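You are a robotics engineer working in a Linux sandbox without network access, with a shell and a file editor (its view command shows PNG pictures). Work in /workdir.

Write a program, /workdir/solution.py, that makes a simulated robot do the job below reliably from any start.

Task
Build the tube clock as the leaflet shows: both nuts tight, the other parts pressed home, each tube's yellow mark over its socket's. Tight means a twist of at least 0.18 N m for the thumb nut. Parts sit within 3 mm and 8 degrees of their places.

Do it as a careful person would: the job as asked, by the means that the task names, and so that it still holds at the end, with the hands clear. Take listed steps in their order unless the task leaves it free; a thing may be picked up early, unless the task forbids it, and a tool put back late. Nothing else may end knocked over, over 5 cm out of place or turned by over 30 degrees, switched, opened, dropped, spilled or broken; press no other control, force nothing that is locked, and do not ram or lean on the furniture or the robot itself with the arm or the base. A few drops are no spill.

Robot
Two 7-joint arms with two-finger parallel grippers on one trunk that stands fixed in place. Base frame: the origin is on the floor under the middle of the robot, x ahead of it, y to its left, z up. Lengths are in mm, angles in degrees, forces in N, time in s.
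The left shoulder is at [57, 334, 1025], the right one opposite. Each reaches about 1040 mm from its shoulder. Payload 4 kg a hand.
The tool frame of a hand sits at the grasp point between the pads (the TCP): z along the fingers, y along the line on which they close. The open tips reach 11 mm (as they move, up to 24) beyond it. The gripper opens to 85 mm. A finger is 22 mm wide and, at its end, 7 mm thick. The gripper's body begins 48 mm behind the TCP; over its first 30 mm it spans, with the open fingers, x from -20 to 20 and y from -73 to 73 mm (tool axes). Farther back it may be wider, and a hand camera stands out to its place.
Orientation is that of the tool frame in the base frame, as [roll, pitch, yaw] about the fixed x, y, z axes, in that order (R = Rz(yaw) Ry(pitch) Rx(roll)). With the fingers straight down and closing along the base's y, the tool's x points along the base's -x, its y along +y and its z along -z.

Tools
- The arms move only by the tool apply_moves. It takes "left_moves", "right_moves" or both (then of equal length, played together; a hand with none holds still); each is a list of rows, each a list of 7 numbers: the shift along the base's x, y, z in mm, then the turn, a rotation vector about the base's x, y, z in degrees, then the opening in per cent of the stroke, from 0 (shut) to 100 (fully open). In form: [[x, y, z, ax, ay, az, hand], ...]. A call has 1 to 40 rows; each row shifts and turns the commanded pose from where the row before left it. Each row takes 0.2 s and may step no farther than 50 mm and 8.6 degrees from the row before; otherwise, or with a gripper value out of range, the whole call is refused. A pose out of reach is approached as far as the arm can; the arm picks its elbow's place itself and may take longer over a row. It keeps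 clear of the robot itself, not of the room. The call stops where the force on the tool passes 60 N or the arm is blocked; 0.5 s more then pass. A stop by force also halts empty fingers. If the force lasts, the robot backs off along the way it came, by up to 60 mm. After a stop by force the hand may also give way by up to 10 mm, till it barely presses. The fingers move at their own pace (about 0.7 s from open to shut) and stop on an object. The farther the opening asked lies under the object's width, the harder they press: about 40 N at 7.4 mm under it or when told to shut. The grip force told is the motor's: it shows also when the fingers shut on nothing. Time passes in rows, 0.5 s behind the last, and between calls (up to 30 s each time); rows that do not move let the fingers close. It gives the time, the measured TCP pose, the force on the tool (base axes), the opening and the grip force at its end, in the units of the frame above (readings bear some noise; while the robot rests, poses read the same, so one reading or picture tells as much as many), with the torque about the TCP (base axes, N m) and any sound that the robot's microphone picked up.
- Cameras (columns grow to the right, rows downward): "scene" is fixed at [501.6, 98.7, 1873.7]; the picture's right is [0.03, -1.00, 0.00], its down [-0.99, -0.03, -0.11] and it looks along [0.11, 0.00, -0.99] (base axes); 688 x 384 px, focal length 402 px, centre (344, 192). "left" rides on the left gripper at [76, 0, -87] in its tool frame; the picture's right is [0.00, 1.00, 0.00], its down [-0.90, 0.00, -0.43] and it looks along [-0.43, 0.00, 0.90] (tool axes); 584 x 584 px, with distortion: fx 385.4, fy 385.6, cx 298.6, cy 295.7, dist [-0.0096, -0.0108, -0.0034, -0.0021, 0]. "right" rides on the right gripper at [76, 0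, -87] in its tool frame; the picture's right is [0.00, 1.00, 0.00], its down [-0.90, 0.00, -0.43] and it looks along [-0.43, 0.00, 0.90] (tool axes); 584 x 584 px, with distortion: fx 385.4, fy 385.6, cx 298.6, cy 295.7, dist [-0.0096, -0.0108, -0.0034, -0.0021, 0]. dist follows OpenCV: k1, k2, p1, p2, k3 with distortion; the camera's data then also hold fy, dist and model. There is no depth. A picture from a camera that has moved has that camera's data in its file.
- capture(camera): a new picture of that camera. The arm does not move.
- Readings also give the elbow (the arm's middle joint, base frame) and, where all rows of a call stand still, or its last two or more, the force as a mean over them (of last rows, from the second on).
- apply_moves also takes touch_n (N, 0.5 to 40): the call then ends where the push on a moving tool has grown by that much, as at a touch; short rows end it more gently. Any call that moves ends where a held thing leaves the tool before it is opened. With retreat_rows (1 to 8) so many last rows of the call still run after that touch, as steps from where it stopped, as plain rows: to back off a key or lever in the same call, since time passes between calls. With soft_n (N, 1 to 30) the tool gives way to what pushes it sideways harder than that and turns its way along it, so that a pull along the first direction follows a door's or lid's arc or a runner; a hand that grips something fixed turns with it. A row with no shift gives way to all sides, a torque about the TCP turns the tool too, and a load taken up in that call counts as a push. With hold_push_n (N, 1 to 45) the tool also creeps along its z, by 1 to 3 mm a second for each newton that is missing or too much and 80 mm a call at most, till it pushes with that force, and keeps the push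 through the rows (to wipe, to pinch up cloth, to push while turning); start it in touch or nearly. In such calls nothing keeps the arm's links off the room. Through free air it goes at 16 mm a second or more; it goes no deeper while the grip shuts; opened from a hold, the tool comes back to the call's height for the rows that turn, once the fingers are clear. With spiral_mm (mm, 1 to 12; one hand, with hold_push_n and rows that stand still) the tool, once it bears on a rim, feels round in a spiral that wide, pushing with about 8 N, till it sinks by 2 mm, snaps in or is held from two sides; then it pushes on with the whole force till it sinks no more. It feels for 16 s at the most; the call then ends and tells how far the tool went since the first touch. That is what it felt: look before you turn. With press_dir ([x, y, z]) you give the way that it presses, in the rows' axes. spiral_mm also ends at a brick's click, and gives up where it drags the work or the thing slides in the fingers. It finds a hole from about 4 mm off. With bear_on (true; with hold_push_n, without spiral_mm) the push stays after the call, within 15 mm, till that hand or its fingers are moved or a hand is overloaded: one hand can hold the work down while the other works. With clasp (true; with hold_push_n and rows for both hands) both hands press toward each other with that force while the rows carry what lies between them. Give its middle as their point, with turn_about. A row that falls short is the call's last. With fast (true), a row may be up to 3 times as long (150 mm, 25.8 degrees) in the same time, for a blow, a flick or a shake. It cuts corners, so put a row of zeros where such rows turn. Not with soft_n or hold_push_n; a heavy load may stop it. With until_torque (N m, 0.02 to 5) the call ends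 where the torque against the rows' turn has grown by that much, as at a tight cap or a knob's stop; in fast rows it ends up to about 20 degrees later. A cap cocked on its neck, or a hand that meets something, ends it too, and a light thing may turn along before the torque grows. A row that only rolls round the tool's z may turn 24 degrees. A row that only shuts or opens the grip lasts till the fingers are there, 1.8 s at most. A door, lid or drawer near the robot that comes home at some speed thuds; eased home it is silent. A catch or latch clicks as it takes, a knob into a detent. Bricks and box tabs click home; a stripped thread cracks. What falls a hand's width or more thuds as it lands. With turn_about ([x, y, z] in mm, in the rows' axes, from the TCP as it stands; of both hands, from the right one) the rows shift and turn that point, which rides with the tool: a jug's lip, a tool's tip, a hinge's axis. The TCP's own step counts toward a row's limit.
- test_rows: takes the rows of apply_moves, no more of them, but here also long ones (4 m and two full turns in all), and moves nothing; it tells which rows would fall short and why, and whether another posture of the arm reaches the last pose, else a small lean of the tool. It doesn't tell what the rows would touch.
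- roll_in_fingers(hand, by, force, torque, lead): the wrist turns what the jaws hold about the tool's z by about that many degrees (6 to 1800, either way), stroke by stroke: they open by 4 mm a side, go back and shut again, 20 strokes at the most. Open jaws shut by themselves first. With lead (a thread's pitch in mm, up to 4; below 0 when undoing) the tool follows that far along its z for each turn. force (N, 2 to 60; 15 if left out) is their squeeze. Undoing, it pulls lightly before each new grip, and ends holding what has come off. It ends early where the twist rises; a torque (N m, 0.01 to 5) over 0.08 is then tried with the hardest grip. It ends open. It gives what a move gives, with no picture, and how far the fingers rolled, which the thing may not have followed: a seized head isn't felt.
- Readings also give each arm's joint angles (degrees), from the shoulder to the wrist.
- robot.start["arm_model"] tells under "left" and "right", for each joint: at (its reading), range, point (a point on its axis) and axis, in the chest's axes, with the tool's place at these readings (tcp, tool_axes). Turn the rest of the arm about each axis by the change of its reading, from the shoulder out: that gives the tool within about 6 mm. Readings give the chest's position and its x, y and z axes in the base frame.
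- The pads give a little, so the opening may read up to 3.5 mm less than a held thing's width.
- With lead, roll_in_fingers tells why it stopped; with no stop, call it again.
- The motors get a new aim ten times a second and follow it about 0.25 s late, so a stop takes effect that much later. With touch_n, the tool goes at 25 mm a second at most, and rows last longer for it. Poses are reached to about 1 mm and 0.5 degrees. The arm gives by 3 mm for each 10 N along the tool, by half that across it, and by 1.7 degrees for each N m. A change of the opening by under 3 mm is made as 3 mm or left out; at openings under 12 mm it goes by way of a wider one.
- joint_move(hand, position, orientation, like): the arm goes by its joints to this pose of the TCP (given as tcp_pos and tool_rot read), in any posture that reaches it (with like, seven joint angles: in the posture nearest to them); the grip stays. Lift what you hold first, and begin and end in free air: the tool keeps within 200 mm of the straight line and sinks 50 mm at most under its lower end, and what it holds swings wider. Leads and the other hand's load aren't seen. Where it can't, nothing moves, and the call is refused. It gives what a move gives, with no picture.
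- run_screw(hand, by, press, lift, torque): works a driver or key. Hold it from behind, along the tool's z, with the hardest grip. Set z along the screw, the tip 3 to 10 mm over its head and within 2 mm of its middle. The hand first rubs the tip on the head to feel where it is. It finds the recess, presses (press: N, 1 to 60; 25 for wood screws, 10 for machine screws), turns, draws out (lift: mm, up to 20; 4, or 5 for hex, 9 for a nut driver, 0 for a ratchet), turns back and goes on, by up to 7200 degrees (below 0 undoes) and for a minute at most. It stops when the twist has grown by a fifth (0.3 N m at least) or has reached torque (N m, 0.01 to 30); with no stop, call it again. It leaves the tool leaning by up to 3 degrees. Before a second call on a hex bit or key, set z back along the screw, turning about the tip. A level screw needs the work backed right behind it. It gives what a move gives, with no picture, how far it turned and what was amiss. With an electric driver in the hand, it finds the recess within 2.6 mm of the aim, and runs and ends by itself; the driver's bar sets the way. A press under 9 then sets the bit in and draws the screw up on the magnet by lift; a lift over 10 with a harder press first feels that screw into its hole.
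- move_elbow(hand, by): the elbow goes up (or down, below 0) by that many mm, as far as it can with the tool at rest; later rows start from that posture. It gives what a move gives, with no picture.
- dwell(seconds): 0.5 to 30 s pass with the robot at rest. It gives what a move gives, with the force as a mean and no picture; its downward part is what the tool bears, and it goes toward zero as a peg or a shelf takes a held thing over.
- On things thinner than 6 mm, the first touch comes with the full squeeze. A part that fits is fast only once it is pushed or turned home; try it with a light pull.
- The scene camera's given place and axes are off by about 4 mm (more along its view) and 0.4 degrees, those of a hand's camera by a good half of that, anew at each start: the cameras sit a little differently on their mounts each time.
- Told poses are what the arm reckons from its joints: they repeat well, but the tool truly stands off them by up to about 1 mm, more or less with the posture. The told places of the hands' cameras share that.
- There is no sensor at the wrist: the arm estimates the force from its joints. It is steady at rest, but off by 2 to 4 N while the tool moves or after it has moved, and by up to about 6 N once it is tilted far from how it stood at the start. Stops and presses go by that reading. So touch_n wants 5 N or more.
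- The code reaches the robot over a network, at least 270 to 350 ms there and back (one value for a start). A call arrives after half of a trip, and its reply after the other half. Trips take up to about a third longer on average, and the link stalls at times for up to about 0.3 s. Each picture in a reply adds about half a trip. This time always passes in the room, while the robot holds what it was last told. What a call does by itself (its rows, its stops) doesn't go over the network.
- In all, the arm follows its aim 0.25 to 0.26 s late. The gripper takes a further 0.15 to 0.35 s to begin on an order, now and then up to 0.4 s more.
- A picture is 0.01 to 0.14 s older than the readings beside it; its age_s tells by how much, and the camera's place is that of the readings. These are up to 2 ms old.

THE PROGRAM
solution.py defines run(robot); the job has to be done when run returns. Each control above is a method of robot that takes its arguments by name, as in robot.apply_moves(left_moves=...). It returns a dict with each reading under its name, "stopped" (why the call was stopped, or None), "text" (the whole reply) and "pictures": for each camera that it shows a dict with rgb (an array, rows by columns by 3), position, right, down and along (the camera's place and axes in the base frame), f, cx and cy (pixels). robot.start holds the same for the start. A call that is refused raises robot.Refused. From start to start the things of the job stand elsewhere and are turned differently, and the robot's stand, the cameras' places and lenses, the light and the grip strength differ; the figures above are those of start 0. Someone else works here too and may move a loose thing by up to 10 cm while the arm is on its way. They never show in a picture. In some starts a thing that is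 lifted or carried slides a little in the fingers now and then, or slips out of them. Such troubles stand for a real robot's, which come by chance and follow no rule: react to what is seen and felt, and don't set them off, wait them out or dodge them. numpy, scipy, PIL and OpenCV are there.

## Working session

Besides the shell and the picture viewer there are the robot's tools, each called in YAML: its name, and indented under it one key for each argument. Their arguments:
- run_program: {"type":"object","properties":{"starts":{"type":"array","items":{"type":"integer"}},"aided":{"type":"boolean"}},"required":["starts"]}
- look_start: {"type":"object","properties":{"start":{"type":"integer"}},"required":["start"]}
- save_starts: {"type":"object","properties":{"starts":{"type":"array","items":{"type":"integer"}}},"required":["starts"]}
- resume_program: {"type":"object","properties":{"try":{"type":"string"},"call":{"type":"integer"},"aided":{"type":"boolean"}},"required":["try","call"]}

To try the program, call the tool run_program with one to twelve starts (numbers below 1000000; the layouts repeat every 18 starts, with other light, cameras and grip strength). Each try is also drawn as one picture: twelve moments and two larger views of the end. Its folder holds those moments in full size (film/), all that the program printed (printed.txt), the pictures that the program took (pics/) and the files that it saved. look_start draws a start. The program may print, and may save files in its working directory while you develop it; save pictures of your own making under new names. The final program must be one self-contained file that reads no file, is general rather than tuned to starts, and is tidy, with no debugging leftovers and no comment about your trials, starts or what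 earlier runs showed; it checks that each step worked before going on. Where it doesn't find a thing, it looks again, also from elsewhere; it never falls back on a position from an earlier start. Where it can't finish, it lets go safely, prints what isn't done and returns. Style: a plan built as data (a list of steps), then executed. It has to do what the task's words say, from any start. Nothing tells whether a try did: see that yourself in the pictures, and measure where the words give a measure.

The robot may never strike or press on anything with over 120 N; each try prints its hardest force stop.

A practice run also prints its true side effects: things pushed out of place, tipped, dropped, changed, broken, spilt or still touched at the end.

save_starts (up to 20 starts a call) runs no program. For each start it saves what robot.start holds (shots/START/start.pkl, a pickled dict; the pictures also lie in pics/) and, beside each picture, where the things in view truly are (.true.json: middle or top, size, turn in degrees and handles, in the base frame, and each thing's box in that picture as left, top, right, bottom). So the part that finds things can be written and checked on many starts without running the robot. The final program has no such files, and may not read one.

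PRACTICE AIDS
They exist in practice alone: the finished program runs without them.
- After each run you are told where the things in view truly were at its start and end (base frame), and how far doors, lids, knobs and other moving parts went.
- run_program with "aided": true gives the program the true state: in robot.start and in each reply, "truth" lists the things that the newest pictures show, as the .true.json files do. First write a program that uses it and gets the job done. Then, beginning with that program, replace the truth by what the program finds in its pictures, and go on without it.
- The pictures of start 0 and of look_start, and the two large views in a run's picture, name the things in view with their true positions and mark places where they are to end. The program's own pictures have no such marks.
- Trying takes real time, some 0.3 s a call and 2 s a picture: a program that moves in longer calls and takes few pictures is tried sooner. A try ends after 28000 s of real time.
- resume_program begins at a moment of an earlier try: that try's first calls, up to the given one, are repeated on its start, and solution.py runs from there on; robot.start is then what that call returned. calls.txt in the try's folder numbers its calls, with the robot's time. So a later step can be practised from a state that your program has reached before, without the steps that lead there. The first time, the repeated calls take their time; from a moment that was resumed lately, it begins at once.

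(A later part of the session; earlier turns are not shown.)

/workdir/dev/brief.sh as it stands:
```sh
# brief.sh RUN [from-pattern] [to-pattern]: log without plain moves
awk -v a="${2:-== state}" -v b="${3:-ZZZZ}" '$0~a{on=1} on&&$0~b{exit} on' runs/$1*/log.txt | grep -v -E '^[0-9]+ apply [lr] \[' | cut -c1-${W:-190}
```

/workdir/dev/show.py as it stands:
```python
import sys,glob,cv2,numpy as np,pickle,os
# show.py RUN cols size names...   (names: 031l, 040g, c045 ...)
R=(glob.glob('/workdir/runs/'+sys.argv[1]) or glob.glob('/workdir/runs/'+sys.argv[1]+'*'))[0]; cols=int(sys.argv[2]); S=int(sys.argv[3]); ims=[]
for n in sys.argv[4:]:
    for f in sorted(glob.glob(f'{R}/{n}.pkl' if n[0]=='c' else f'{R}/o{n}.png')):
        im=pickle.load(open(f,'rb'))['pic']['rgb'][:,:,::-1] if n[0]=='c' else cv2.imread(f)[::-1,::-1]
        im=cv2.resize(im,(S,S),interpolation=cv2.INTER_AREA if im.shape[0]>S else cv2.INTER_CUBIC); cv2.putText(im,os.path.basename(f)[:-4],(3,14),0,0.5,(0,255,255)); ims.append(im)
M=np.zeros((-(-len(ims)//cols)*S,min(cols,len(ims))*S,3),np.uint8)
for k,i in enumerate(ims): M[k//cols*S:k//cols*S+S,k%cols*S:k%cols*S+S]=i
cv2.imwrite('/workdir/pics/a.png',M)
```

```bash
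cd /workdir; cat dev/src/d_look.py dev/src/d_fit.py; cat dev/test_stock.py
```

```text
# ---------------------------------------------------------------- colours

MAT, WOOD = (62, 83, 115), (157, 117, 77)
# For each material: how often it shows a gloss, and its colours with their darkest and lightest shade.
MATERIALS = {
    "mat": (0.1, [(MAT, 0.6, 1.3), (MAT, 0.8, 1.2), (MAT, 0.25, 0.9)]),
    "wood": (0.2, [(WOOD, 0.6, 1.3), (WOOD, 0.8, 1.2), (WOOD, 0.2, 0.9), ((135, 106, 80), 0.5, 1.4)]),
    "black": (0.25, [((55, 55, 59), 0.1, 1.6)]),
    "hole": (0.1, [((70, 68, 66), 0.1, 3.0), ((75, 82, 95), 0.2, 2.0)]),
    "white": (0.1, [((233, 227, 224), 0.25, 1.6)]),
    "silver": (0.1, [((190, 190, 194), 0.3, 2.5), ((190, 190, 194), 0.08, 1.2), ((170, 155, 145), 0.3, 1.5)]),
    "mica": (0.1, [((150, 147, 145), 0.3, 1.8), ((90, 92, 98), 0.5, 1.6)]),
    "brass": (0.2, [((206, 161, 70), 0.3, 2.5)]),
    "yellow": (0.15, [((213, 166, 52), 0.2, 1.7)]),
    "orange": (0.15, [((205, 103, 33), 0.3, 1.6)]),
    "red": (0.5, [((150, 50, 48), 0.3, 1.6)]),
    "green": (0.5, [((40, 105, 68), 0.12, 1.5)]),
    "navy": (0.5, [((56, 78, 168), 0.12, 1.5)]),
    "brown": (0.2, [((101, 76, 64), 0.2, 1.6)]),
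    "smoke": (0.15, [((55, 55, 59), 0.4, 1.8), ((66, 70, 80), 0.4, 1.6), ((90, 76, 62), 0.4, 1.6),
                     ((120, 85, 62), 0.4, 2.5)]),
}
NAMES, EXPLAINED = [*MATERIALS, "ground", "mirror"], 0
BINS, LOWEST, BIN_SIZES = (30, 64, 64), np.array([2.25, -1.0, -1.3]), np.array([0.115, 0.04, 0.05])


def tones(rgb):
    """Brightness, redness and yellowness."""
    r, g, b = np.moveaxis(np.log(np.asarray(rgb, np.float32) + 10), -1, 0)
    return np.stack([g, r - g, g - b], -1)


def colour_bins(rgb):
    cell = np.clip(((tones(rgb) - LOWEST) / BIN_SIZES).astype(np.int32), 0, np.array(BINS) - 1)
    return np.ravel_multi_index(tuple(np.moveaxis(cell, -1, 0)), BINS).astype(np.int32)


def evidence_table():
    """How much each colour speaks for each material (-1 to 1) and, in further rows, for lying beside it."""
    random, odds = np.random.default_rng(0), {}
    for name, (glossy, colours) in MATERIALS.items():
        picks = random.integers(len(colours), size=60000)
        rgb, dark, light = (np.array(column, float)[picks] for column in zip(*colours))
        shade = np.exp(random.uniform(np.log(dark), np.log(light)))[:, None]
        gloss = (random.random(len(rgb)) < glossy) * np.exp(random.normal(-3.5, 1.6, len(rgb)))
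        seen = 255 * ((rgb / 255) ** 2.2 * shade + gloss[:, None]) ** (1 / 2.2) + random.normal(0, 2, rgb.shape)
        if name not in ("mat", "wood"):
            blur = np.maximum(random.uniform(-0.7, 0.45, len(rgb)), 0)[:, None]
            seen += blur * (0.85 * np.array([MAT, MAT, WOOD])[random.integers(3, size=len(rgb))] - seen)
        counts = np.bincount(colour_bins(np.clip(seen, 0, 255)), minlength=np.prod(BINS)).reshape(BINS)
        odds[name] = ndimage.gaussian_filter(counts / len(rgb), 1.0).ravel() + 2e-6
    ground, things = (odds["mat"] + odds["wood"]) / 2, np.mean([odds[name] for name in NAMES[2:-2]], 0)
    ratios = [odds[name] / (things if name in ("mat", "wood") else 0.6 * ground + 0.4 * things) for name in MATERIALS]
    table = np.tanh(np.log([*ratios, ground / things]) / 2)
    table = np.vstack([table, np.maximum(table[NAMES.index("silver")], np.minimum(table[-1], -0.1))])
    table = np.vstack([table, np.maximum(table[NAMES.index("ground")], -0.6 * table)]).astype(np.float32)
    table[:, EXPLAINED] = np.repeat([0, 0.3], len(NAMES))
    table[NAMES.index("ground"), EXPLAINED] = 0.3
    return table


EVIDENCE = evidence_table()


def colour_gain(rgb, gain, slacks=((0.6, 0.09, 0.11), (0.35, 0.08, 0.1))):
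    """The gains, not far from those given, that lend the mat and the table among these pixels their known colours."""
    for slack in slacks:
        seen, steps = tones(rgb * gain), []
        for known in (MAT, WOOD):
            near = (np.abs(seen - tones(known)) < slack).all(1)
            steps += [(near.sum(), np.log(known / np.median(rgb[near] * gain, 0)))] if near.sum() > 60 else []
        if steps:
            gain = gain * np.exp(sum(n ** 0.5 * step for n, step in steps) / sum(n ** 0.5 for n, _ in steps))
    return gain


# ---------------------------------------------------------------- matching shapes by their colours

class Looks:
    """What a shape looks like from all sides: points with the material seen there, and a rim of ground."""

    INSIDE, RIM = 72, 32

    def __init__(self, shape):
        self.shape = shape
        self.points = np.ones((11 ** 3, 4, self.INSIDE + self.RIM), np.float32)
        self.materials = np.full((11 ** 3, self.INSIDE + self.RIM), -1, np.int32)

    def draw(self, key):
        shape, random = self.shape, np.random.default_rng(key)
        axes = axes_zy(np.array(np.unravel_index(key, (11, 11, 11))) - 5, (0.37, 0.53, 0.76))
        cell, flat = 0.6 + shape.radius / 90, shape.corners @ axes
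        u, v = np.meshgrid(*(np.arange(flat[:, k].min() - 4 - cell, flat[:, k].max() + 4 + cell, cell) for k in (0, 1)))
        origins = np.c_[u.ravel(), v.ravel(), np.full(u.size, 500.0)] @ axes.T
        order, material = np.full(u.size, np.inf), np.full(u.size, -1)
        for solid in shape.solids:
            near = np.flatnonzero(np.hypot(*((origins - solid.centre) @ axes[:, :2]).T) < solid.radius)
            depth = solid.entry(origins[near], -axes[None, :, 2]) + {"smoke": 1e3, "clear": 2e3}.get(solid.colour, 0)
            first = depth < order[near]
            order[near[first]] = depth[first]
            material[near[first]] = -1 if solid.colour == "clear" else NAMES.index(solid.colour)
        away = ndimage.distance_transform_edt(np.isinf(order).reshape(u.shape), cell)
        nearest = ndimage.distance_transform_edt((material < 0).reshape(u.shape), return_indices=True)[1]
        nearest = np.ravel_multi_index(nearest, u.shape).ravel()
        inside = np.flatnonzero(material >= 0)
        inside = inside[np.lexsort((random.random(len(inside)), material[inside]))]
        share = np.cumsum(np.bincount(material[inside])[material[inside]] ** -0.5)
        inside = inside[np.searchsorted(share, (np.arange(self.INSIDE) + 0.5) / self.INSIDE * share[-1])]
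        rim = random.choice(np.flatnonzero(np.abs(away - 1.5 - cell) < 0.9 + cell / 2), self.RIM)
        chosen = np.r_[inside, rim]
        self.points[key, :3] = (origins[chosen] - order[nearest[chosen], None] % 1e3 * axes[:, 2]).T
        self.materials[key] = np.r_[material[inside], material[nearest[rim]] + len(NAMES)]

    def scores(self, poses, views, rim=1.0):
        """How well the pictures' colours bear out the shape at each of the poses (-1 to 1); rim weighs the rim."""
        total, count = np.zeros(len(poses)), np.zeros(len(poses))
        weights = np.r_[np.ones(self.INSIDE), np.full(self.RIM, rim)].astype(np.float32)
        middles = poses[:, :3, :3] @ self.shape.centre + poses[:, :3, 3]
        for view in views:
            margin = -self.shape.radius * view.K[0, 0] / np.linalg.norm(middles - view.eye, axis=1)
            uv = view.pixel(middles)
            shown = np.flatnonzero(((uv > margin[:, None]) & (uv < view.size - margin[:, None])).all(1))
            for some in (shown[k:k + 600] for k in range(0, len(shown), 600)):
                sight = unit(np.einsum("nji,nj->ni", poses[some, :3, :3], view.eye - middles[some]))
                keys = (np.rint(sight * 5).astype(int) + 5) @ (121, 11, 1)
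                for key in np.unique(keys[self.materials[keys, 0] < 0]):
                    self.draw(key)
                lens = (view.K @ inv(view.T)[:3] @ poses[some]).astype(np.float32)
                q = lens @ self.points[keys]
                u, v = (np.clip(q[:, k] / q[:, 2] + 0.5, 0, view.size[k] - 1).astype(np.int32) for k in (0, 1))
                bins = view.bins.take(v * view.size[0] + u)
                total[some] += (EVIDENCE.take(self.materials[keys] * EVIDENCE.shape[1] + bins) * (bins >= 0)) @ weights
                count[some] += (bins >= 0) @ weights
        return total / np.maximum(count + 25, weights.sum())

    def climb(self, T, views, spread, rounds=8, size=300, rim=1.0, axes=np.eye(3)):
        """The best pose near T. The spread (mm and degrees, along the axes) is where the search begins."""
        random, best = np.random.default_rng(1), np.zeros(6)
        mean, width = np.zeros(6), np.array(spread, float)
        middle = put(T, self.shape.centre)
        for _ in range(rounds):
            steps = np.vstack([best, mean, mean + width * random.normal(size=(size, 6))])
            poses = np.tile(np.eye(4), (len(steps), 1, 1))
            poses[:, :3, :3] = Rotation.from_rotvec(steps[:, 3:] @ axes[:3, :3].T, degrees=True).as_matrix() @ T[:3, :3]
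            poses[:, :3, 3] = middle + steps[:, :3] @ axes[:3, :3].T - poses[:, :3, :3] @ self.shape.centre
            scores = self.scores(poses, views, rim)
            order = np.argsort(0.003 * ((steps / spread) ** 2).sum(1) - scores)
            best, top = steps[order[0]], steps[order[:size // 12]]
            mean, width = top.mean(0), 0.75 * top.std(0) + 0.25 * width
        return poses[order[0]], float(scores[order[0]])
# ---------------------------------------------------------------- fitting shapes to pictures

def firmness(sigmas, R=np.eye(3)):
    """The weight matrix of a pose that is known to within these spreads (mm, degrees) along the axes R."""
    A = np.kron(np.eye(2), R[:3, :3])
    return A @ np.diag(np.asarray(sigmas, float) ** -2) @ A.T


def edge_terms(shape, T, view, reach, spacing, screens=()):
    """How the shape's edges at pose T miss those in the picture: slopes, misses (pixels) and weights."""
    points, along = shape.outline(put(inv(T), view.eye), spacing)
    points, along = put(T, points), along @ T[:3, :3].T
    seen = ~hidden(points, view.eye, [*screens, *view.screens])
    points, found, normal, weight = edge_matches(view, points[seen], along[seen], reach)
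    uv = view.pixel(points)
    slope = np.stack([((view.pixel(points + 0.01 * e) - uv) * normal).sum(1) * 100 for e in np.eye(3)], 1)
    return np.c_[slope, np.radians(np.cross(points - T[:3, 3], slope))], ((found - uv) * normal).sum(1), weight


def fit_edges(shape, T, views, prior, reaches=(4, 3, 2, 2), spacing=1.2, screens=()):
    """Draws the shape onto the pictures' edges. Gives the pose and the share of its edges that were met."""
    anchor, met = T, 0.0
    for reach in reaches if views else ():
        J, miss, weight = map(np.concatenate, zip(*(edge_terms(shape, T, v, reach, spacing, screens) for v in views)))
        if len(miss) < 12:
            return T, 0.0
        step = np.zeros(6)
        for width in (0.6, 0.4, 0.3):
            w = weight / (1 + ((miss - J @ step) / (width * reach)) ** 2) ** 2
            step = np.linalg.solve(J.T @ (J * w[:, None]) + prior, J.T @ (w * miss) - prior @ gap(anchor, T))
        T = nudged(T, step)
        met = float(np.mean((np.abs(miss - J @ step) < 0.8) * weight))
    return T, met


def edge_sweep(shape, T, view, offsets, spacing=1.5):
    """For each shift of the shape, how strong the picture's edges are along its outline."""
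    points, along = shape.outline(put(inv(T), view.eye), spacing)
    points, along = put(T, points), along @ T[:3, :3].T
    seen = view.shows(view.pixel(points))
    if not seen.any():
        return np.zeros(len(offsets))
    points, along = points[seen], along[seen]
    normal = unit(view.pixel(points + 0.5 * along) - view.pixel(points))[:, ::-1] * [1, -1]
    strengths = []
    for first in range(0, len(offsets), 500):
        uv = view.pixel(points + offsets[first:first + 500, None])
        slope = np.linalg.norm(sample(view.smooth, uv + normal) - sample(view.smooth, uv - normal), axis=2)
        strengths.append(np.sqrt(np.minimum(slope, 60)).mean(1))
    return np.concatenate(strengths)


# ---------------------------------------------------------------- the hand

MOUNT = frame(np.array([[0, 1, 0], [-0.9031, 0, -0.4294], [-0.4294, 0, 0.9031]]).T, (75.7, 0, -87))
STROKE = 85.0


def tip_depth(width):
    """How far the finger tips reach beyond the TCP at this opening."""
    return np.sqrt(57.15 ** 2 - (width / 2 - 6) ** 2) - 33.1


def pads(width):
    """The two finger pads as the hand's camera sees them, in the tool frame."""
    tip, arc = tip_depth(width), np.radians(np.linspace(0, 90, 5))
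    rim = [(11, tip - 37.5)] + list(zip(6.3 + 4.7 * np.cos(arc), tip - 4.7 + 4.7 * np.sin(arc)))
    solids = []
    for side in (-1, 1):
        def span(a, b):
            return sorted((side * (width / 2 + a), side * (width / 2 + b)))
        solids += [Solid([(s * x, y, z) for x, z in rim for s in (-1, 1) for y in span(*layer)], "black")
                   for layer in ((0, 1.5), (1.5, 6.55))]
        solids += [box(13.5, span(1.5, 30), (tip - 70, tip - 39), "black", False),
                   box(6.5, span(6.7, 13), (tip - 45, tip - 8), "black", False)]
    return Shape(solids)


def hand_shape(width):
    """The gripper's fingers and palm at this opening, in the tool frame."""
    tip, solids = tip_depth(width), [box(20, 38, (-80, -48), "black", False)]
    for side in (-1, 1):
        def slab(half, *corners):
            return Solid([(x, side * y, z) for x in (-half, half) for y, z in corners], "black", False)
        y = width / 2
        solids += [slab(11.3, (y, tip), (y + 7, tip), (y, tip - 38), (y + 7, tip - 38)),
                   slab(7, (y + 7, tip - 2), (y + 13.5, tip - 8), (y + 7, tip - 42), (y + 15, tip - 42)),
                   slab(14, (y + 1, tip - 38), (y + 15, tip - 38), (y + 1, tip - 56), (y + 31, tip - 52), (y + 31, tip - 62)),
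                   slab(20, (y + 1, tip - 46), (y + 12, tip - 46), (y + 14, tip - 54), (6, -84), (20, -88)),
                   slab(14, (y + 19, tip - 54), (y + 31, tip - 54), (y / 2 + 40, -98), (y / 2 + 52, -92))]
    return Shape(solids)


def find_mount(pictures, width):
    """The camera's pose in the tool frame, from the open fingers, which stay put from picture to picture."""
    views, shape, T = [View(p, MOUNT) for p in pictures], pads(width), np.eye(4)
    mean = View(dict(pictures[0], rgb=np.mean([p["rgb"] for p in pictures], 0).astype(np.uint8)), MOUNT)
    offsets = lattice(np.arange(-10, 10.1, 0.5), np.arange(-10, 10.1, 0.5), np.arange(-10, 10.1, 1.25))
    offsets = offsets @ MOUNT[:3, :3].T
    T[:3, 3] = offsets[edge_sweep(shape, T, mean, offsets).argmax()]
    T, _ = fit_edges(shape, T, views, firmness([4, 4, 4, 0.1, 0.1, 0.1]), (3, 2, 2, 2), 1.0)
    return inv(T) @ MOUNT

exec(open('/workdir/dev/lib.py').read())
for n in map(int,sys.argv[1:]):
    t0=time.time()
    arms,S,C,T=survey_run(n); vs=[a.view(p['pic']) for a,p in S]
    w=World(); w.take_stock(vs,COUNTS); t1=time.time()
    pickle.dump((w.bench.__dict__|{'mat':w.bench.mat.points},w.base.pose,w.clutter,[(t.kind,t.pose,t.sureness) for t in w.loose]),open(f'/tmp/world{n}.pk','wb'))
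    s='%d %ds '%(n,t1-t0)
    for t in w.loose:
        tr=np.array([q['centre'] for q in T if t.kind in q['name']] or [middle(t.kind,t.pose)])
        e=np.linalg.norm(tr-middle(t.kind,t.pose),axis=1).min()
        if e>4 or t.sureness<0.7: s+=' %s%.0f(%.0f)'%(t.kind,100*t.sureness,e)
    print(s,len(w.loose),flush=True)
    r=w.room(); im=np.dstack([r.maps['known']-750,r.maps['known']-750,w.clutter-750])*3
    cv2.imwrite(f'/tmp/map{n}.png',np.clip(im[::-1,::-1],0,255).astype(np.uint8))
```

```bash
cd /workdir; python3 dev/show.py 026_start14 4 380 c122 c124 c141 c143 143l 124l 154l c154; cat runs/026_start6/calls.txt | tail -3; dmesg 2>/dev/null | tail -5
```

```text
30 59.2 s capture
31 61.8 s apply_moves
32 62.3 s capture
```

View /workdir/pics/a.png

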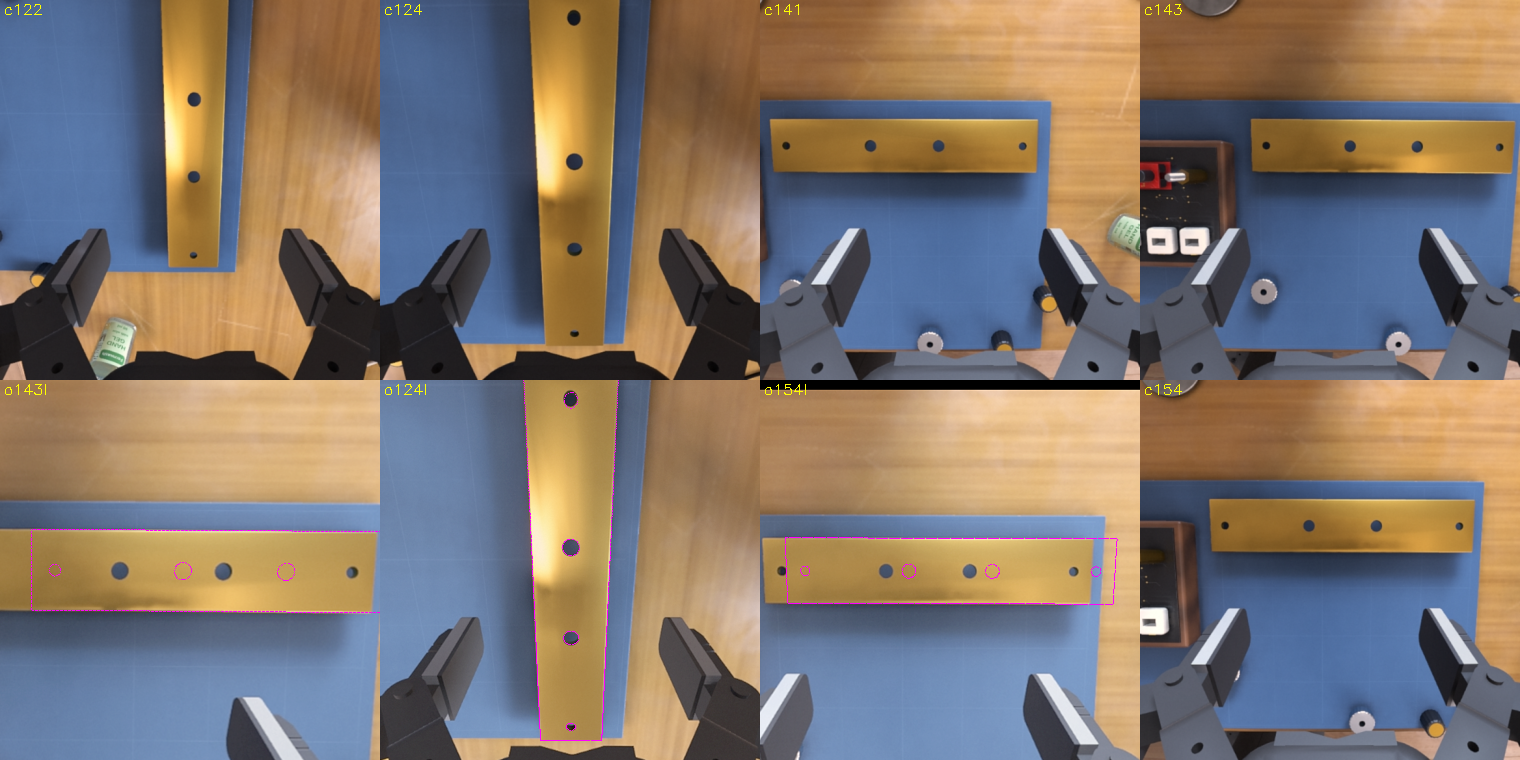

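```bash
cd /workdir; bash dev/brief.sh 026_start10 '== state [0-9]+ cover' 'Traceback' | tail -42; echo; bash dev/brief.sh 026_start3 '== state [0-9]+ driver' 'Traceback' | head -20; bash dev/brief.sh 026_start3 '== state [0-9]+ cover' 'Traceback' | head -70
```

```text
  pick inf 0s
  pick inf 0s
  pick inf 0s
  pick inf 0s
  pick inf 0s
  pick inf 0s
  pick inf 0s
  # cover plate: the plate lies where the fingers can't get at it
  pick inf 0s
  locate 352 plate 135 [ 0.  -0.  -0.4  0.1 -0.1  0.1] 1.08 err [ 0.1  0.  -0.3] tilt 0/0 1s
  pick inf 0s
  pick inf 0s
  pick inf 0s
  pick inf 0s
  pick inf 0s
  pick inf 0s
  pick inf 0s
  pick inf 0s
  pick inf 0s
  pick inf 0s
  pick inf 0s
  pick inf 0s
  pick inf 0s
  # cover plate: the plate lies where the fingers can't get at it
  pick inf 0s
  locate 360 plate 135 [ 0.   0.   0.4  0.   0.  -0. ] 1.07 err [0.1 0.  0.1] tilt 0/0 1s
  pick inf 0s
  pick inf 0s
  pick inf 0s
  pick inf 0s
  pick inf 0s
  pick inf 0s
  pick inf 0s
  pick inf 0s
  pick inf 0s
  pick inf 0s
  pick inf 0s
  pick inf 0s
  pick inf 0s
  pick inf 0s
  pick inf 0s
  # cover plate: the plate lies where the fingers can't get at it

== state 158 cover plate real 1399
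  pick 1.4 right tilt 22 w 48 gape 16.0 flaw 0.0 0s
  locate 160 plate 8 [ 0.3  1.4 -1.3  0.4 -0.1  0.1] 1.01 err [-0.3  1.8  0.1] tilt 0/0 0s
  pick 1.4 right tilt 23 w 48 gape 16.0 flaw 0.0 0s
  locate 162 plate 8 [-0.1  0.   0.6 -0.2  0.3 -0. ] 1.06 err [-0.4  1.8  0.7] tilt 0/0 0s
  pick 1.4 right tilt 23 w 48 gape 16.0 flaw 0.0 0s
164 apply r touch_n=8 [766.8, -272.5, 786.7] F [-0.5, 0.1, -0.8] M [0.1, -0.07, 0.12] w 64.4 0 J [-1, 28, -22, 81, -81] t 355
  grasp [167] [-0.7 -0.1 -0.3  0.   0.1 -0.1] 0.68 err [-0.1  2.2  1. ] tilt 0/0 0s
  move seat
  post True az -90 dip 33 far 233
  base 170 [-0.2  0.9 -0.7 -0.1] 0.86 [711.9   0.8 762.2] []
  watch 171 [-2.7  0.7 -0.2  0.  -0.1  0.1]
  grasp [170, 171] [ 0.   0.4 -0.3  3.1  0.1 -1.3] 0.89 err [-1.8  2.2  1.2] tilt 1/4 1s
172 apply r touch_n=10 [738.4, -4.1, 859.5] F [-1.9, 0.3, -1.0] M [-0.08, -0.17, 0.0] w 47.9 38 J [1, 2, -24, 94, -110] t 376
  base 173 [-0.  -0.1  0.  -0. ] 0.86 [711.8   0.8 762.2] [[712.0, 0.0]]
  watch 174 [-2.4  0.7 -0.2  0.  -0.1  0.1]
  grasp [173, 174] [ 0.5  0.  -0.1  0.7  0.1 -0.3] 0.93 err [-1.3  1.1  0.7] tilt 3/1 2s
175 apply r touch_n=10 [738.0, -3.9, 858.3] F [-1.7, 1.3, -2.3] M [-0.18, -0.2, 0.08] w 47.9 38 J [1, 2, -24, 94, -110] t 380
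    > right hand out of reach, approached as far as the arm can: row 1 (row 1: joint 4 at its end (1 is at the shoulder); short by 6.0 mm and 1.0 degrees)
  base 176 [ 0.  0. -0. -0.] 0.88 [711.9   0.8 762.2] [[712.0, 0.0]]
  watch 177 [-2.4  0.6 -0.1  0.  -0.1  0.1]
  grasp [176, 177] [-0.5  0.1  0.2  1.   0.  -0.4] 0.91 err [-1.4  1.7  1. ] tilt 3/2 1s
178 apply r touch_n=10 [736.3, -4.4, 856.2] F [-0.8, 0.7, -1.5] M [-0.12, -0.1, 0.17] w 47.9 39 J [2, 2, -25, 95, -110] t 386
    > right hand out of reach, approached as far as the arm can: row 2 (row 2: joint 4 at its end (1 is at the shoulder); short by 4.0 mm and 1.0 degrees)
  base 179 [ 0.3  0.1 -0.  -0. ] 0.88 [712.2   0.9 762.2] [[712.0, 0.0]]
  watch 180 [-2.   0.7 -0.1  0.  -0.1  0. ]
  grasp [179, 180] [-0.1  0.1  0.   0.6  0.  -0.2] 0.89 err [-0.8  2.2  1.8] tilt 4/2 1s
181 apply r touch_n=10 [736.2, -4.3, 855.3] F [-0.9, 1.6, -0.8] M [-0.21, 0.01, 0.09] w 47.9 38 J [2, 1, -25, 95, -110] t 391
    > right hand out of reach, approached as far as the arm can: row 1 (row 1: joint 4 at its end (1 is at the shoulder); short by 5.0 mm and 2.0 degrees)
182 apply r touch_n=7 [734.8, -5.7, 850.5] F [-1.0, 0.7, -0.2] M [0.01, 0.05, 0.26] w 47.9 39 J [16, 1, -39, 95, -110] t 396
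    > stopped in row 13 (right hand): TOUCH
  # touch [-4.8 -1.6 18.6 -0.1 -1.3 -0.5]
183 apply r hold_push_n=10 press_dir=[0, 0, -1] spiral_mm=2 [737.3, -0.7, 850.2] F [-0.6, 0.2, 2.4] M [-0.51, 0.04, 0.34] w 47.9 39 J [16, 2, -38, 94, -112] t 403
    > right hand out of reach, approached as far as the arm can: row 2 (row 2: joint 4 at its end (1 is at the shoulder); short by 0.0 mm and 0.0 degrees)
    > the right tool went since the first touch: [2.0, 4.7, 0.0]
  # spiral [-2.1  3.3 18.2 -0.8 -1.7 -1.6]
  base 185 [-0.4 -0.1  0.  -0. ] 0.92 [711.8   0.8 762.2] []
  watch 186 [-2.4  0.8 -0.4 -0.  -0.1  0.1]
  grasp [185, 186] [ 0.   0.1 -1.1  0.2 -0.6 -0.2] 0.88 err [-1.7  1.1  0.1] tilt 5/2 1s
187 apply r touch_n=10 [737.2, 0.0, 860.0] F [-1.1, -0.2, -1.6] M [0.08, -0.17, 0.04] w 47.9 38 J [27, 1, -50, 95, -112] t 410
    > right hand out of reach, approached as far as the arm can: row 1 (row 1: joint 4 at its end (1 is at the shoulder); short by 5.0 mm and 2.0 degrees)
  base 188 [ 0.   0.1  0.  -0. ] 0.91 [711.8   0.9 762.2] []
  watch 189 [-2.4  0.9 -0.3  0.  -0.1  0. ]
  grasp [188, 189] [ 1.2  0.1  0.1 -0.9 -0.5  0.5] 0.88 err [-1.7  0.2  1.1] tilt 5/2 1s
190 apply r touch_n=10 [735.4, -1.6, 855.6] F [-0.6, 0.9, -0.7] M [-0.13, -0.21, 0.21] w 47.9 38 J [31, 2, -53, 95, -111] t 415
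  base 191 [ 0.1 -0.1 -0.   0. ] 0.88 [711.9   0.8 762.2] [[712.0, 0.0]]
  watch 192 [-2.4  0.7 -0.3  0.  -0.1  0. ]
  grasp [191, 192] [ 0.1 -0.1 -0.6  0.2  0.5 -0.3] 0.88 err [-1.2  0.3  1. ] tilt 5/1 1s
193 apply r touch_n=10 [735.2, -2.4, 853.7] F [-1.2, 0.8, -1.7] M [-0.01, -0.16, 0.37] w 47.9 38 J [31, 3, -53, 95, -111] t 424
    > right hand out of reach, approached as far as the arm can: row 1 (row 1: joint 4 at its end (1 is at the shoulder); short by 5.0 mm and 1.0 degrees)
194 apply r touch_n=7 [734.9, -2.6, 851.1] F [-1.0, 0.4, -1.6] M [-0.13, 0.04, 0.18] w 47.9 38 J [34, 2, -57, 95, -110] t 426
    > right hand out of reach, approached as far as the arm can: row 3 (row 3: joint 4 at its end (1 is at the shoulder); short by 4.0 mm and 1.0 degrees)
  # touch [-4.4 -0.3 20.   0.2 -1.1 -0.4]
195 apply r hold_push_n=10 press_dir=[0, 0, -1] spiral_mm=2 [728.4, 13.3, 849.3] F [-2.3, 3.1, 3.7] M [-0.25, -0.05, -0.03] w 47.9 38 J [33, 1, -55, 95, -110] t 434
    > right hand out of reach, approached as far as the arm can: row 2 (row 2: joint 4 at its end (1 is at the shoulder); short by 0.0 mm and 0.0 degrees)
    > the right tool went since the first touch: [-6.3, 16.2, -0.1]
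  # spiral [-10.9  15.5  18.1  -0.1  -1.5   1.1]
  base 197 [-0.4  0.1 -0.1  0. ] 0.87 [711.5   0.9 762.1] [[712.0, 0.0]]
  watch 198 [-2.5  0.9 -0.3 -0.  -0.1  0. ]
  grasp [197, 198] [-2.2 -0.1 -0.1 -0.2 -0.4  0.1] 0.89 err [-1.7  1.6  1. ] tilt 4/1 2s
199 apply r touch_n=10 [728.9, 8.7, 856.5] F [-0.2, -0.2, -2.3] M [-0.15, 0.1, 0.02] w 47.9 38 J [42, 1, -65, 96, -110] t 441
    > right hand out of reach, approached as far as the arm can: row 1 (row 1: joint 4 at its end (1 is at the shoulder); short by 6.0 mm and 1.0 degrees)
  base 200 [ 0. -0. -0. -0.] 0.88 [711.5   0.9 762.1] [[712.0, 0.0]]
  watch 201 [-2.5  0.9 -0.3  0.  -0.1  0. ]
  grasp [200, 201] [ 0.  -0.  -0.  -0.1 -0.   0.1] 0.88 err [-1.7  1.5  1. ] tilt 4/1 1s
202 apply r touch_n=10 [731.4, 4.4, 854.3] F [-1.1, 1.2, -0.9] M [-0.27, 0.04, 0.19] w 47.9 38 J [42, 2, -65, 96, -110] t 446
    > right hand out of reach, approached as far as the arm can: row 2 (row 2: joint 4 at its end (1 is at the shoulder); short by 6.0 mm and 1.0 degrees)
  base 203 [0.3 0.1 0.  0. ] 0.86 [711.9   1.  762.1] [[712.0, 0.0]]
  watch 204 [-2.2  0.9 -0.1  0.  -0.1  0. ]
  grasp [203, 204] [-0.3  0.1  0.1  1.   0.1 -0.4] 0.92 err [-1.   2.3  1.2] tilt 4/2 1s
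```

```bash
cd /workdir; bash dev/brief.sh 026_start10 '== state [0-9]+ cover' 'pick inf' | tail -24; echo; bash dev/brief.sh 026_start3 '== state [0-9]+ driver' 'Traceback' | grep -v 'pick inf' | head -12;  grep -n stock runs/026_start3/log.txt | head -1; python3 dev/show.py 026_start3 3 500 c037 037l c026 
```

```text
  pick 2.0 right tilt 30 w 48 gape 16.0 flaw 0.0 0s
313 apply r touch_n=8 [766.6, -227.0, 786.5] F [0.2, 3.5, -0.7] M [-0.36, 0.11, 0.01] w 64.3 0 J [-30, 30, -1, 77, 93] t 667
  grasp [316] [ 0.9  0.   0.8 -0.1 -0.4  0.2] 0.83 err [-0.7  0.3  0. ] tilt 0/0 0s
  move seat
  post True az -90 dip 22 far 195
  base 319 [-0.  -0.1 -0.2  0. ] 0.96 [713.1  49.3 762. ] []
  watch 320 [-0.3 -0.5 -0.  -0.   0.   0. ]
  grasp [319, 320] [-0.6 -0.1 -1.   0.5  0.3  0.2] 0.63 err [-0.  -0.6  0.3] tilt 0/0 1s
321 apply r touch_n=10 [738.9, 42.7, 858.9] F [0.1, 3.7, -2.5] M [-0.26, 0.18, -0.09] w 48.0 23 J [-28, 24, -2, 74, 72] t 687
  base 322 [-0.4  0.1  0.   0. ] 0.94 [712.7  49.4 762.1] []
  watch 323 [-0.8 -0.5 -0.1 -0.   0.   0. ]
  grasp [322, 323] [-0.  -0.  -0.1 -0.  -0.  -0. ] 0.82 err [-0.7 -1.1 -0. ] tilt 0/0 1s
324 apply r touch_n=10 [739.2, 43.2, 852.8] F [-0.7, 2.6, -1.2] M [-0.31, 0.02, -0.26] w 48.0 22 J [-27, 25, -2, 72, 72] t 693
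  base 325 [0.2 0.1 0.  0. ] 0.96 [712.9  49.5 762.1] []
  watch 326 [-0.5 -0.3 -0.1 -0.   0.1  0.1]
  grasp [325, 326] [-0.1 -0.   0.1  0.   0.1  0. ] 0.83 err [-0.2 -0.4  0.6] tilt 0/0 1s
327 apply r touch_n=7 [739.1, 43.8, 832.9] F [-1.3, 2.9, 4.1] M [-0.48, 0.18, 0.05] w 48.0 23 J [-27, 26, -2, 71, 73] t 702
  # touch [ 0.2  0.7 -0.1 -0.  -0.1  0.2]
328 apply r hold_push_n=8 press_dir=[0, 0, -1] [739.1, 43.8, 832.9] F [-2.4, 2.3, 6.2] M [-0.45, 0.2, 0.07] w 48.0 23 J [-28, 26, -2, 71, 73] t 704
  base 332 [ 0.6  1.6  0.  -0.4] 0.87 [690.1  48.1 762.1] []
  watch 333 [-0.4 -0.5  0.2  0.   0.1  0. ]
  # confirm [  0.7  -0.4   2.   -0.2 -15.    0.1] 0.9 [np.float64(0.93), np.float64(0.71)]  True
  # cover plate: the plate isn't in its place
  locate 341 plate 135 [ 1.1  0.3 -0.5 -0.1 -0.1 -0. ] 1.03 err [ 0.2  0.3 -0.1] tilt 0/0 1s

19:  stock pl[ 766 -269]1.20 ra[613 292]0.80 ra[683 291]0.78 la[612 213]0.80 la[682 213]0.76 tu[737 239]0.96 tu[572 156]0.95 tu[623  43]0.86 tu[710 420]0.84 tu[585 399]0.81 tu[822 133]0.64 dr[848 -14]0.85 po[ 576 -349]1.06 ti[ 695 -164]1.04 kn[ 599 -120]1.01 kn[603  -9]0.92 nu[ 611 -164]0.98 nu[ 656 -251]0.98Traceback (most recent call last):
  File "/workdir/dev/show.py", line 10, in <module>
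    cv2.imwrite('/workdir/pics/a.png',M)
    ~~~~~~~~~~~^^^^^^^^^^^^^^^^^^^^^^^^^
cv2.error: OpenCV(4.12.0) /io/opencv/modules/imgcodecs/src/loadsave.cpp:1146: error: (-215:Assertion failed) !_img.empty() in function 'imwrite'
```

View /workdir/pics/a.png

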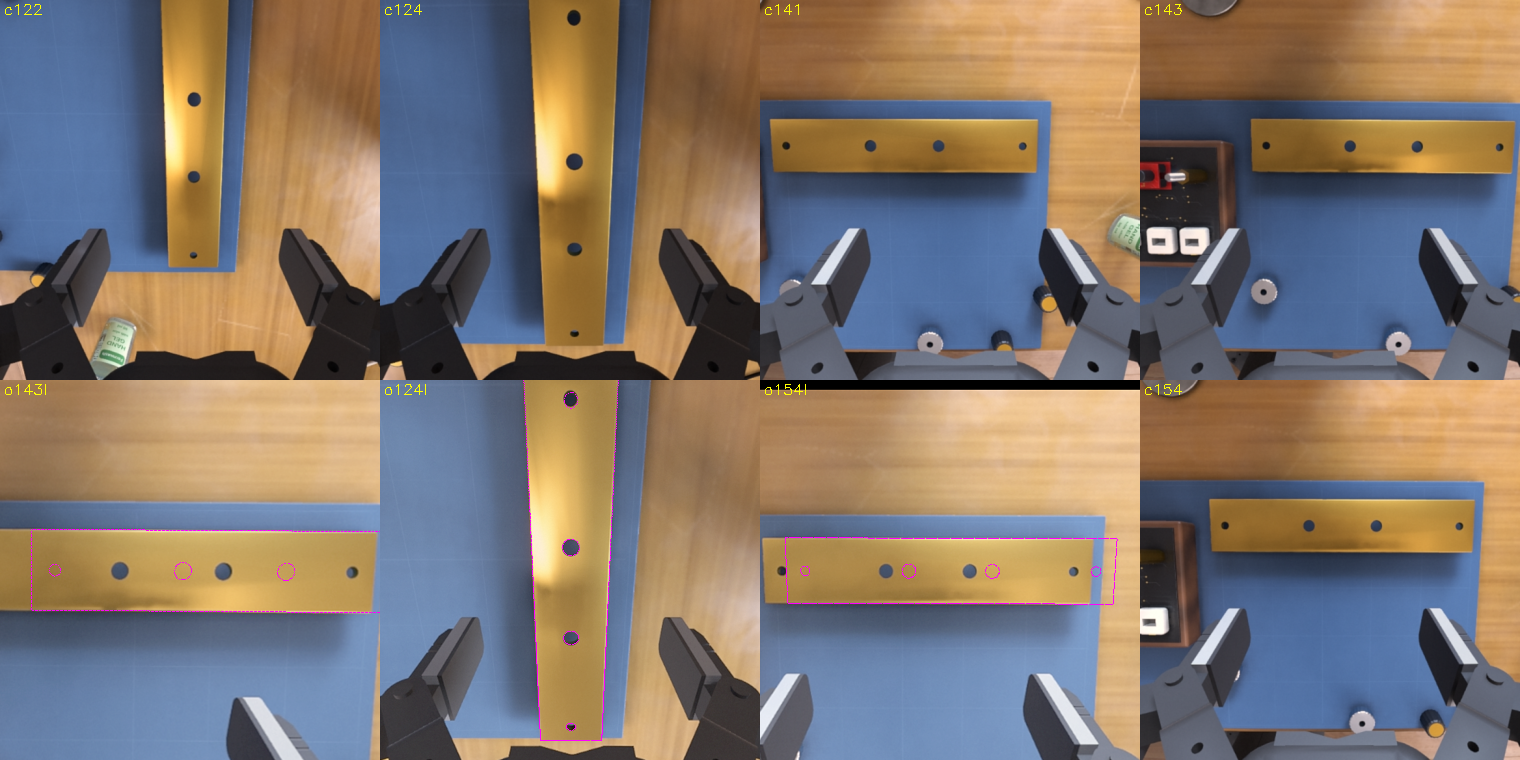

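```bash
cd /workdir; sed -n '/^327 /,/^341 /p' runs/026_start10/log.txt | cut -c1-170; ls runs/026_start3/ | head -60 | tr '\n' ' '; python3 dev/show.py 026_start10 3 500 c326 c332 c333; cp pics/a.png pics/b.png; python3 dev/show.py 026_start3 3 500 c036 036l c024
```

```text
327 apply r touch_n=7 [739.1, 43.8, 832.9] F [-1.3, 2.9, 4.1] M [-0.48, 0.18, 0.05] w 48.0 23 J [-27, 26, -2, 71, 73] t 702
  # touch [ 0.2  0.7 -0.1 -0.  -0.1  0.2]
328 apply r hold_push_n=8 press_dir=[0, 0, -1] [739.1, 43.8, 832.9] F [-2.4, 2.3, 6.2] M [-0.45, 0.2, 0.07] w 48.0 23 J [-28, 26, -2, 71, 73] t 704
329 apply r [715.7, 40.8, 832.7] F [9.1, 3.8, 2.4] w 48.0 23 J [-28, 41, -2, 61, 73] t 708
330 apply r [715.7, 40.8, 832.6] F [0.4, 3.6, -0.2] w 55.7 0 J [-28, 41, -2, 61, 73] t 711
331 apply r [710.4, 42.1, 853.3] F [3.3, 2.3, -1.2] w 56.4 2 J [-28, 40, -2, 64, 72] t 713
  base 332 [ 0.6  1.6  0.  -0.4] 0.87 [690.1  48.1 762.1] []
  watch 333 [-0.4 -0.5  0.2  0.   0.1  0. ]
  # confirm [  0.7  -0.4   2.   -0.2 -15.    0.1] 0.9 [np.float64(0.93), np.float64(0.71)]  True
  # cover plate: the plate isn't in its place
334 apply l [738.2, 114.4, 921.7] F [-0.9, 0.2, -0.9] w 84.7 0 J [15, 42, -60, 85, -75] t 717
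335 apply r [708.4, 44.0, 862.9] F [0.5, 3.9, 0.2] w 55.7 0 J [-28, 40, -3, 65, 71] t 719
336 apply l [419.2, 479.7, 1059.7] F [0.0, -0.1, 0.2] w 84.7 0 J [19, 92, -4, 78, 27] t 722
337 apply r [421.2, -479.5, 1060.3] F [-0.5, -0.1, -0.4] w 85.2 0 J [1, 91, 0, 78, 23] t 727
338 apply l [654.8, 2.0, 901.3] F [0.1, 1.4, -0.6] w 84.7 0 J [13, 68, 1, 50, -33] t 731
340 apply l [654.3, 93.0, 902.7] F [1.5, 1.6, -0.6] w 84.7 0 J [12, 80, 1, 42, -26] t 734
  locate 341 plate 135 [ 1.1  0.3 -0.5 -0.1 -0.1 -0. ] 1.03 err [ 0.2  0.3 -0.1] tilt 0/0 1s
  pick inf 0s
342 apply l [655.7, 3.5, 901.7] F [-0.5, 1.4, -1.1] w 84.7 0 J [13, 68, 2, 50, -33] t 738
344 apply l [655.7, 92.7, 903.0] F [0.4, -0.7, 1.6] w 84.7 0 J [11, 80, 1, 42, -25] t 740
  locate 345 plate 135 [-0.1 -0.2  0.2 -0.   0.  -0. ] 1.04 err [0.1 0.1 0.2] tilt 0/0 1s
  pick inf 0s
  pick inf 0s
  pick inf 0s
  pick inf 0s
  pick inf 0s
  pick inf 0s
  pick inf 0s
  pick inf 0s
  pick inf 0s
  pick inf 0s
  pick inf 0s
  pick inf 0s
  pick inf 0s
  pick inf 0s
  pick inf 0s
  # cover plate: the plate lies where the fingers can't get at it
346 apply l [655.4, 93.1, 912.9] F [0.2, 1.0, -0.7] w 84.7 0 J [12, 79, 2, 44, -25] t 748
347 apply r [420.4, -480.0, 1070.7] F [0.4, 0.0, -0.3] w 85.2 0 J [1, 89, 0, 80, 23] t 750
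348 apply l [420.4, 479.7, 1060.0] F [0.7, 0.3, -1.7] w 84.7 0 J [18, 92, -4, 78, 27] t 754
  pick inf 0s
349 apply l [655.0, 4.1, 903.5] F [0.2, -0.2, -0.6] w 84.7 0 J [12, 69, 3, 49, -34] t 759
351 apply l [655.9, 91.1, 902.0] F [1.8, 0.4, -0.7] w 84.7 0 J [10, 79, 2, 43, -26] t 762
  locate 352 plate 135 [ 0.  -0.  -0.4  0.1 -0.1  0.1] 1.08 err [ 0.1  0.  -0.3] tilt 0/0 1s
  pick inf 0s
  pick inf 0s
  pick inf 0s
  pick inf 0s
  pick inf 0s
  pick inf 0s
  pick inf 0s
  pick inf 0s
  pick inf 0s
  pick inf 0s
  pick inf 0s
  pick inf 0s
  pick inf 0s
  # cover plate: the plate lies where the fingers can't get at it
353 apply l [655.3, 91.3, 912.0] F [-0.5, 1.8, 0.1] w 84.7 0 J [10, 79, 3, 44, -26] t 769
354 apply r [420.6, -480.0, 1080.7] F [1.5, 0.7, -1.4] w 85.2 0 J [1, 88, 0, 81, 23] t 770
355 apply l [419.4, 479.3, 1060.6] F [-0.1, -0.5, -0.4] w 84.7 0 J [14, 92, -3, 78, 26] t 774
356 apply r [421.0, -480.3, 1060.4] F [-1.6, 0.2, -0.1] w 85.2 0 J [1, 91, -1, 78, 23] t 776
  pick inf 0s
357 apply l [656.1, 3.6, 904.2] F [-0.8, 0.0, 1.4] w 84.7 0 J [10, 68, 5, 50, -36] t 780
359 apply l [654.6, 93.5, 903.5] F [0.5, 1.8, -0.1] w 84.7 0 J [8, 80, 5, 42, -28] t 783
  locate 360 plate 135 [ 0.   0.   0.4  0.   0.  -0. ] 1.07 err [0.1 0.  0.1] tilt 0/0 1s
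  pick inf 0s
  pick inf 0s
  pick inf 0s
  pick inf 0s
  pick inf 0s
  pick inf 0s
  pick inf 0s
  pick inf 0s
  pick inf 0s
  pick inf 0s
  pick inf 0s
  pick inf 0s
  pick inf 0s
  pick inf 0s
  pick inf 0s
  # cover plate: the plate lies where the fingers can't get at it
Traceback (most recent call last):
  File "/workdir/dev/src/j_job.py", line 496, in carry_out
    return self.install(step)
           ~~~~~~~~~~~~^^^^^^
  File "/workdir/dev/src/j_job.py", line 457, in install
    arm, spin = self.bring(step)
                ~~~~~~~~~~^^^^^^
  File "/workdir/dev/src/j_job.py", line 437, in bring
    arm = next((arm for arm in self.arms if arm.part), None) or self.fetch(route)
                                                                ~~~~~~~~~~^^^^^^^
  File "/workdir/dev/src/j_job.py", line 171, in fetch
    pick, views = self.free(thing, route), []
                  ~~~~~~~~~^^^^^^^^^^^^^^
  File "/workdir/dev/src/j_job.py", line 198, in free
    arm, start, end = shove(route, thing.pose, room, self.world.bench)
                      ~~~~~^^^^^^^^^^^^^^^^^^^^^^^^^^^^^^^^^^^^^^^^^^^
  File "/workdir/dev/src/h_plan.py", line 368, in shove
    raise Trouble(f"the {route.kind} lies where the fingers can't get at it")
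<run_path>.Trouble: the plate lies where the fingers can't get at it

During handling of the above exception, another exception occurred:

Traceback (most recent call last):
  File "<string>", line 101, in drive
  File "/workdir/dev/src/j_job.py", line 498, in carry_out
    print(f"{step.name}: {trouble}")
    ~~~~~^^^^^^^^^^^^^^^^^^^^^^^^^^^
  File "<string>", line 11, in print
<run_path>.Abort: troubles

361 apply l [419.0, 480.3, 1061.5] F [0.6, 1.5, 0.2] w 84.7 0 J [11, 92, -2, 78, 26] t 792
== end ["cover plate Abort('troubles')"] real 2115
c004.pkl c006.pkl c008.pkl c010.pkl c012.pkl c014.pkl c017.pkl c019.pkl c021.pkl c023.pkl c025.pkl c027.pkl c029.pkl c031.pkl c034.pkl c036.pkl c038.pkl c043.pkl c045.pkl c051.pkl c053.pkl c058.pkl c060.pkl c063.pkl c065.pkl c070.pkl c072.pkl c078.pkl c080.pkl c085.pkl c087.pkl c093.pkl c095.pkl c100.pkl c103.pkl c104.pkl c106.pkl c107.pkl c109.pkl c110.pkl c115.pkl c116.pkl c119.pkl c121.pkl c126.pkl c128.pkl c134.pkl c136.pkl c141.pkl c144.pkl c145.pkl c147.pkl c148.pkl c150.pkl c151.pkl c156.pkl c157.pkl c160.pkl c162.pkl c167.pkl 
```

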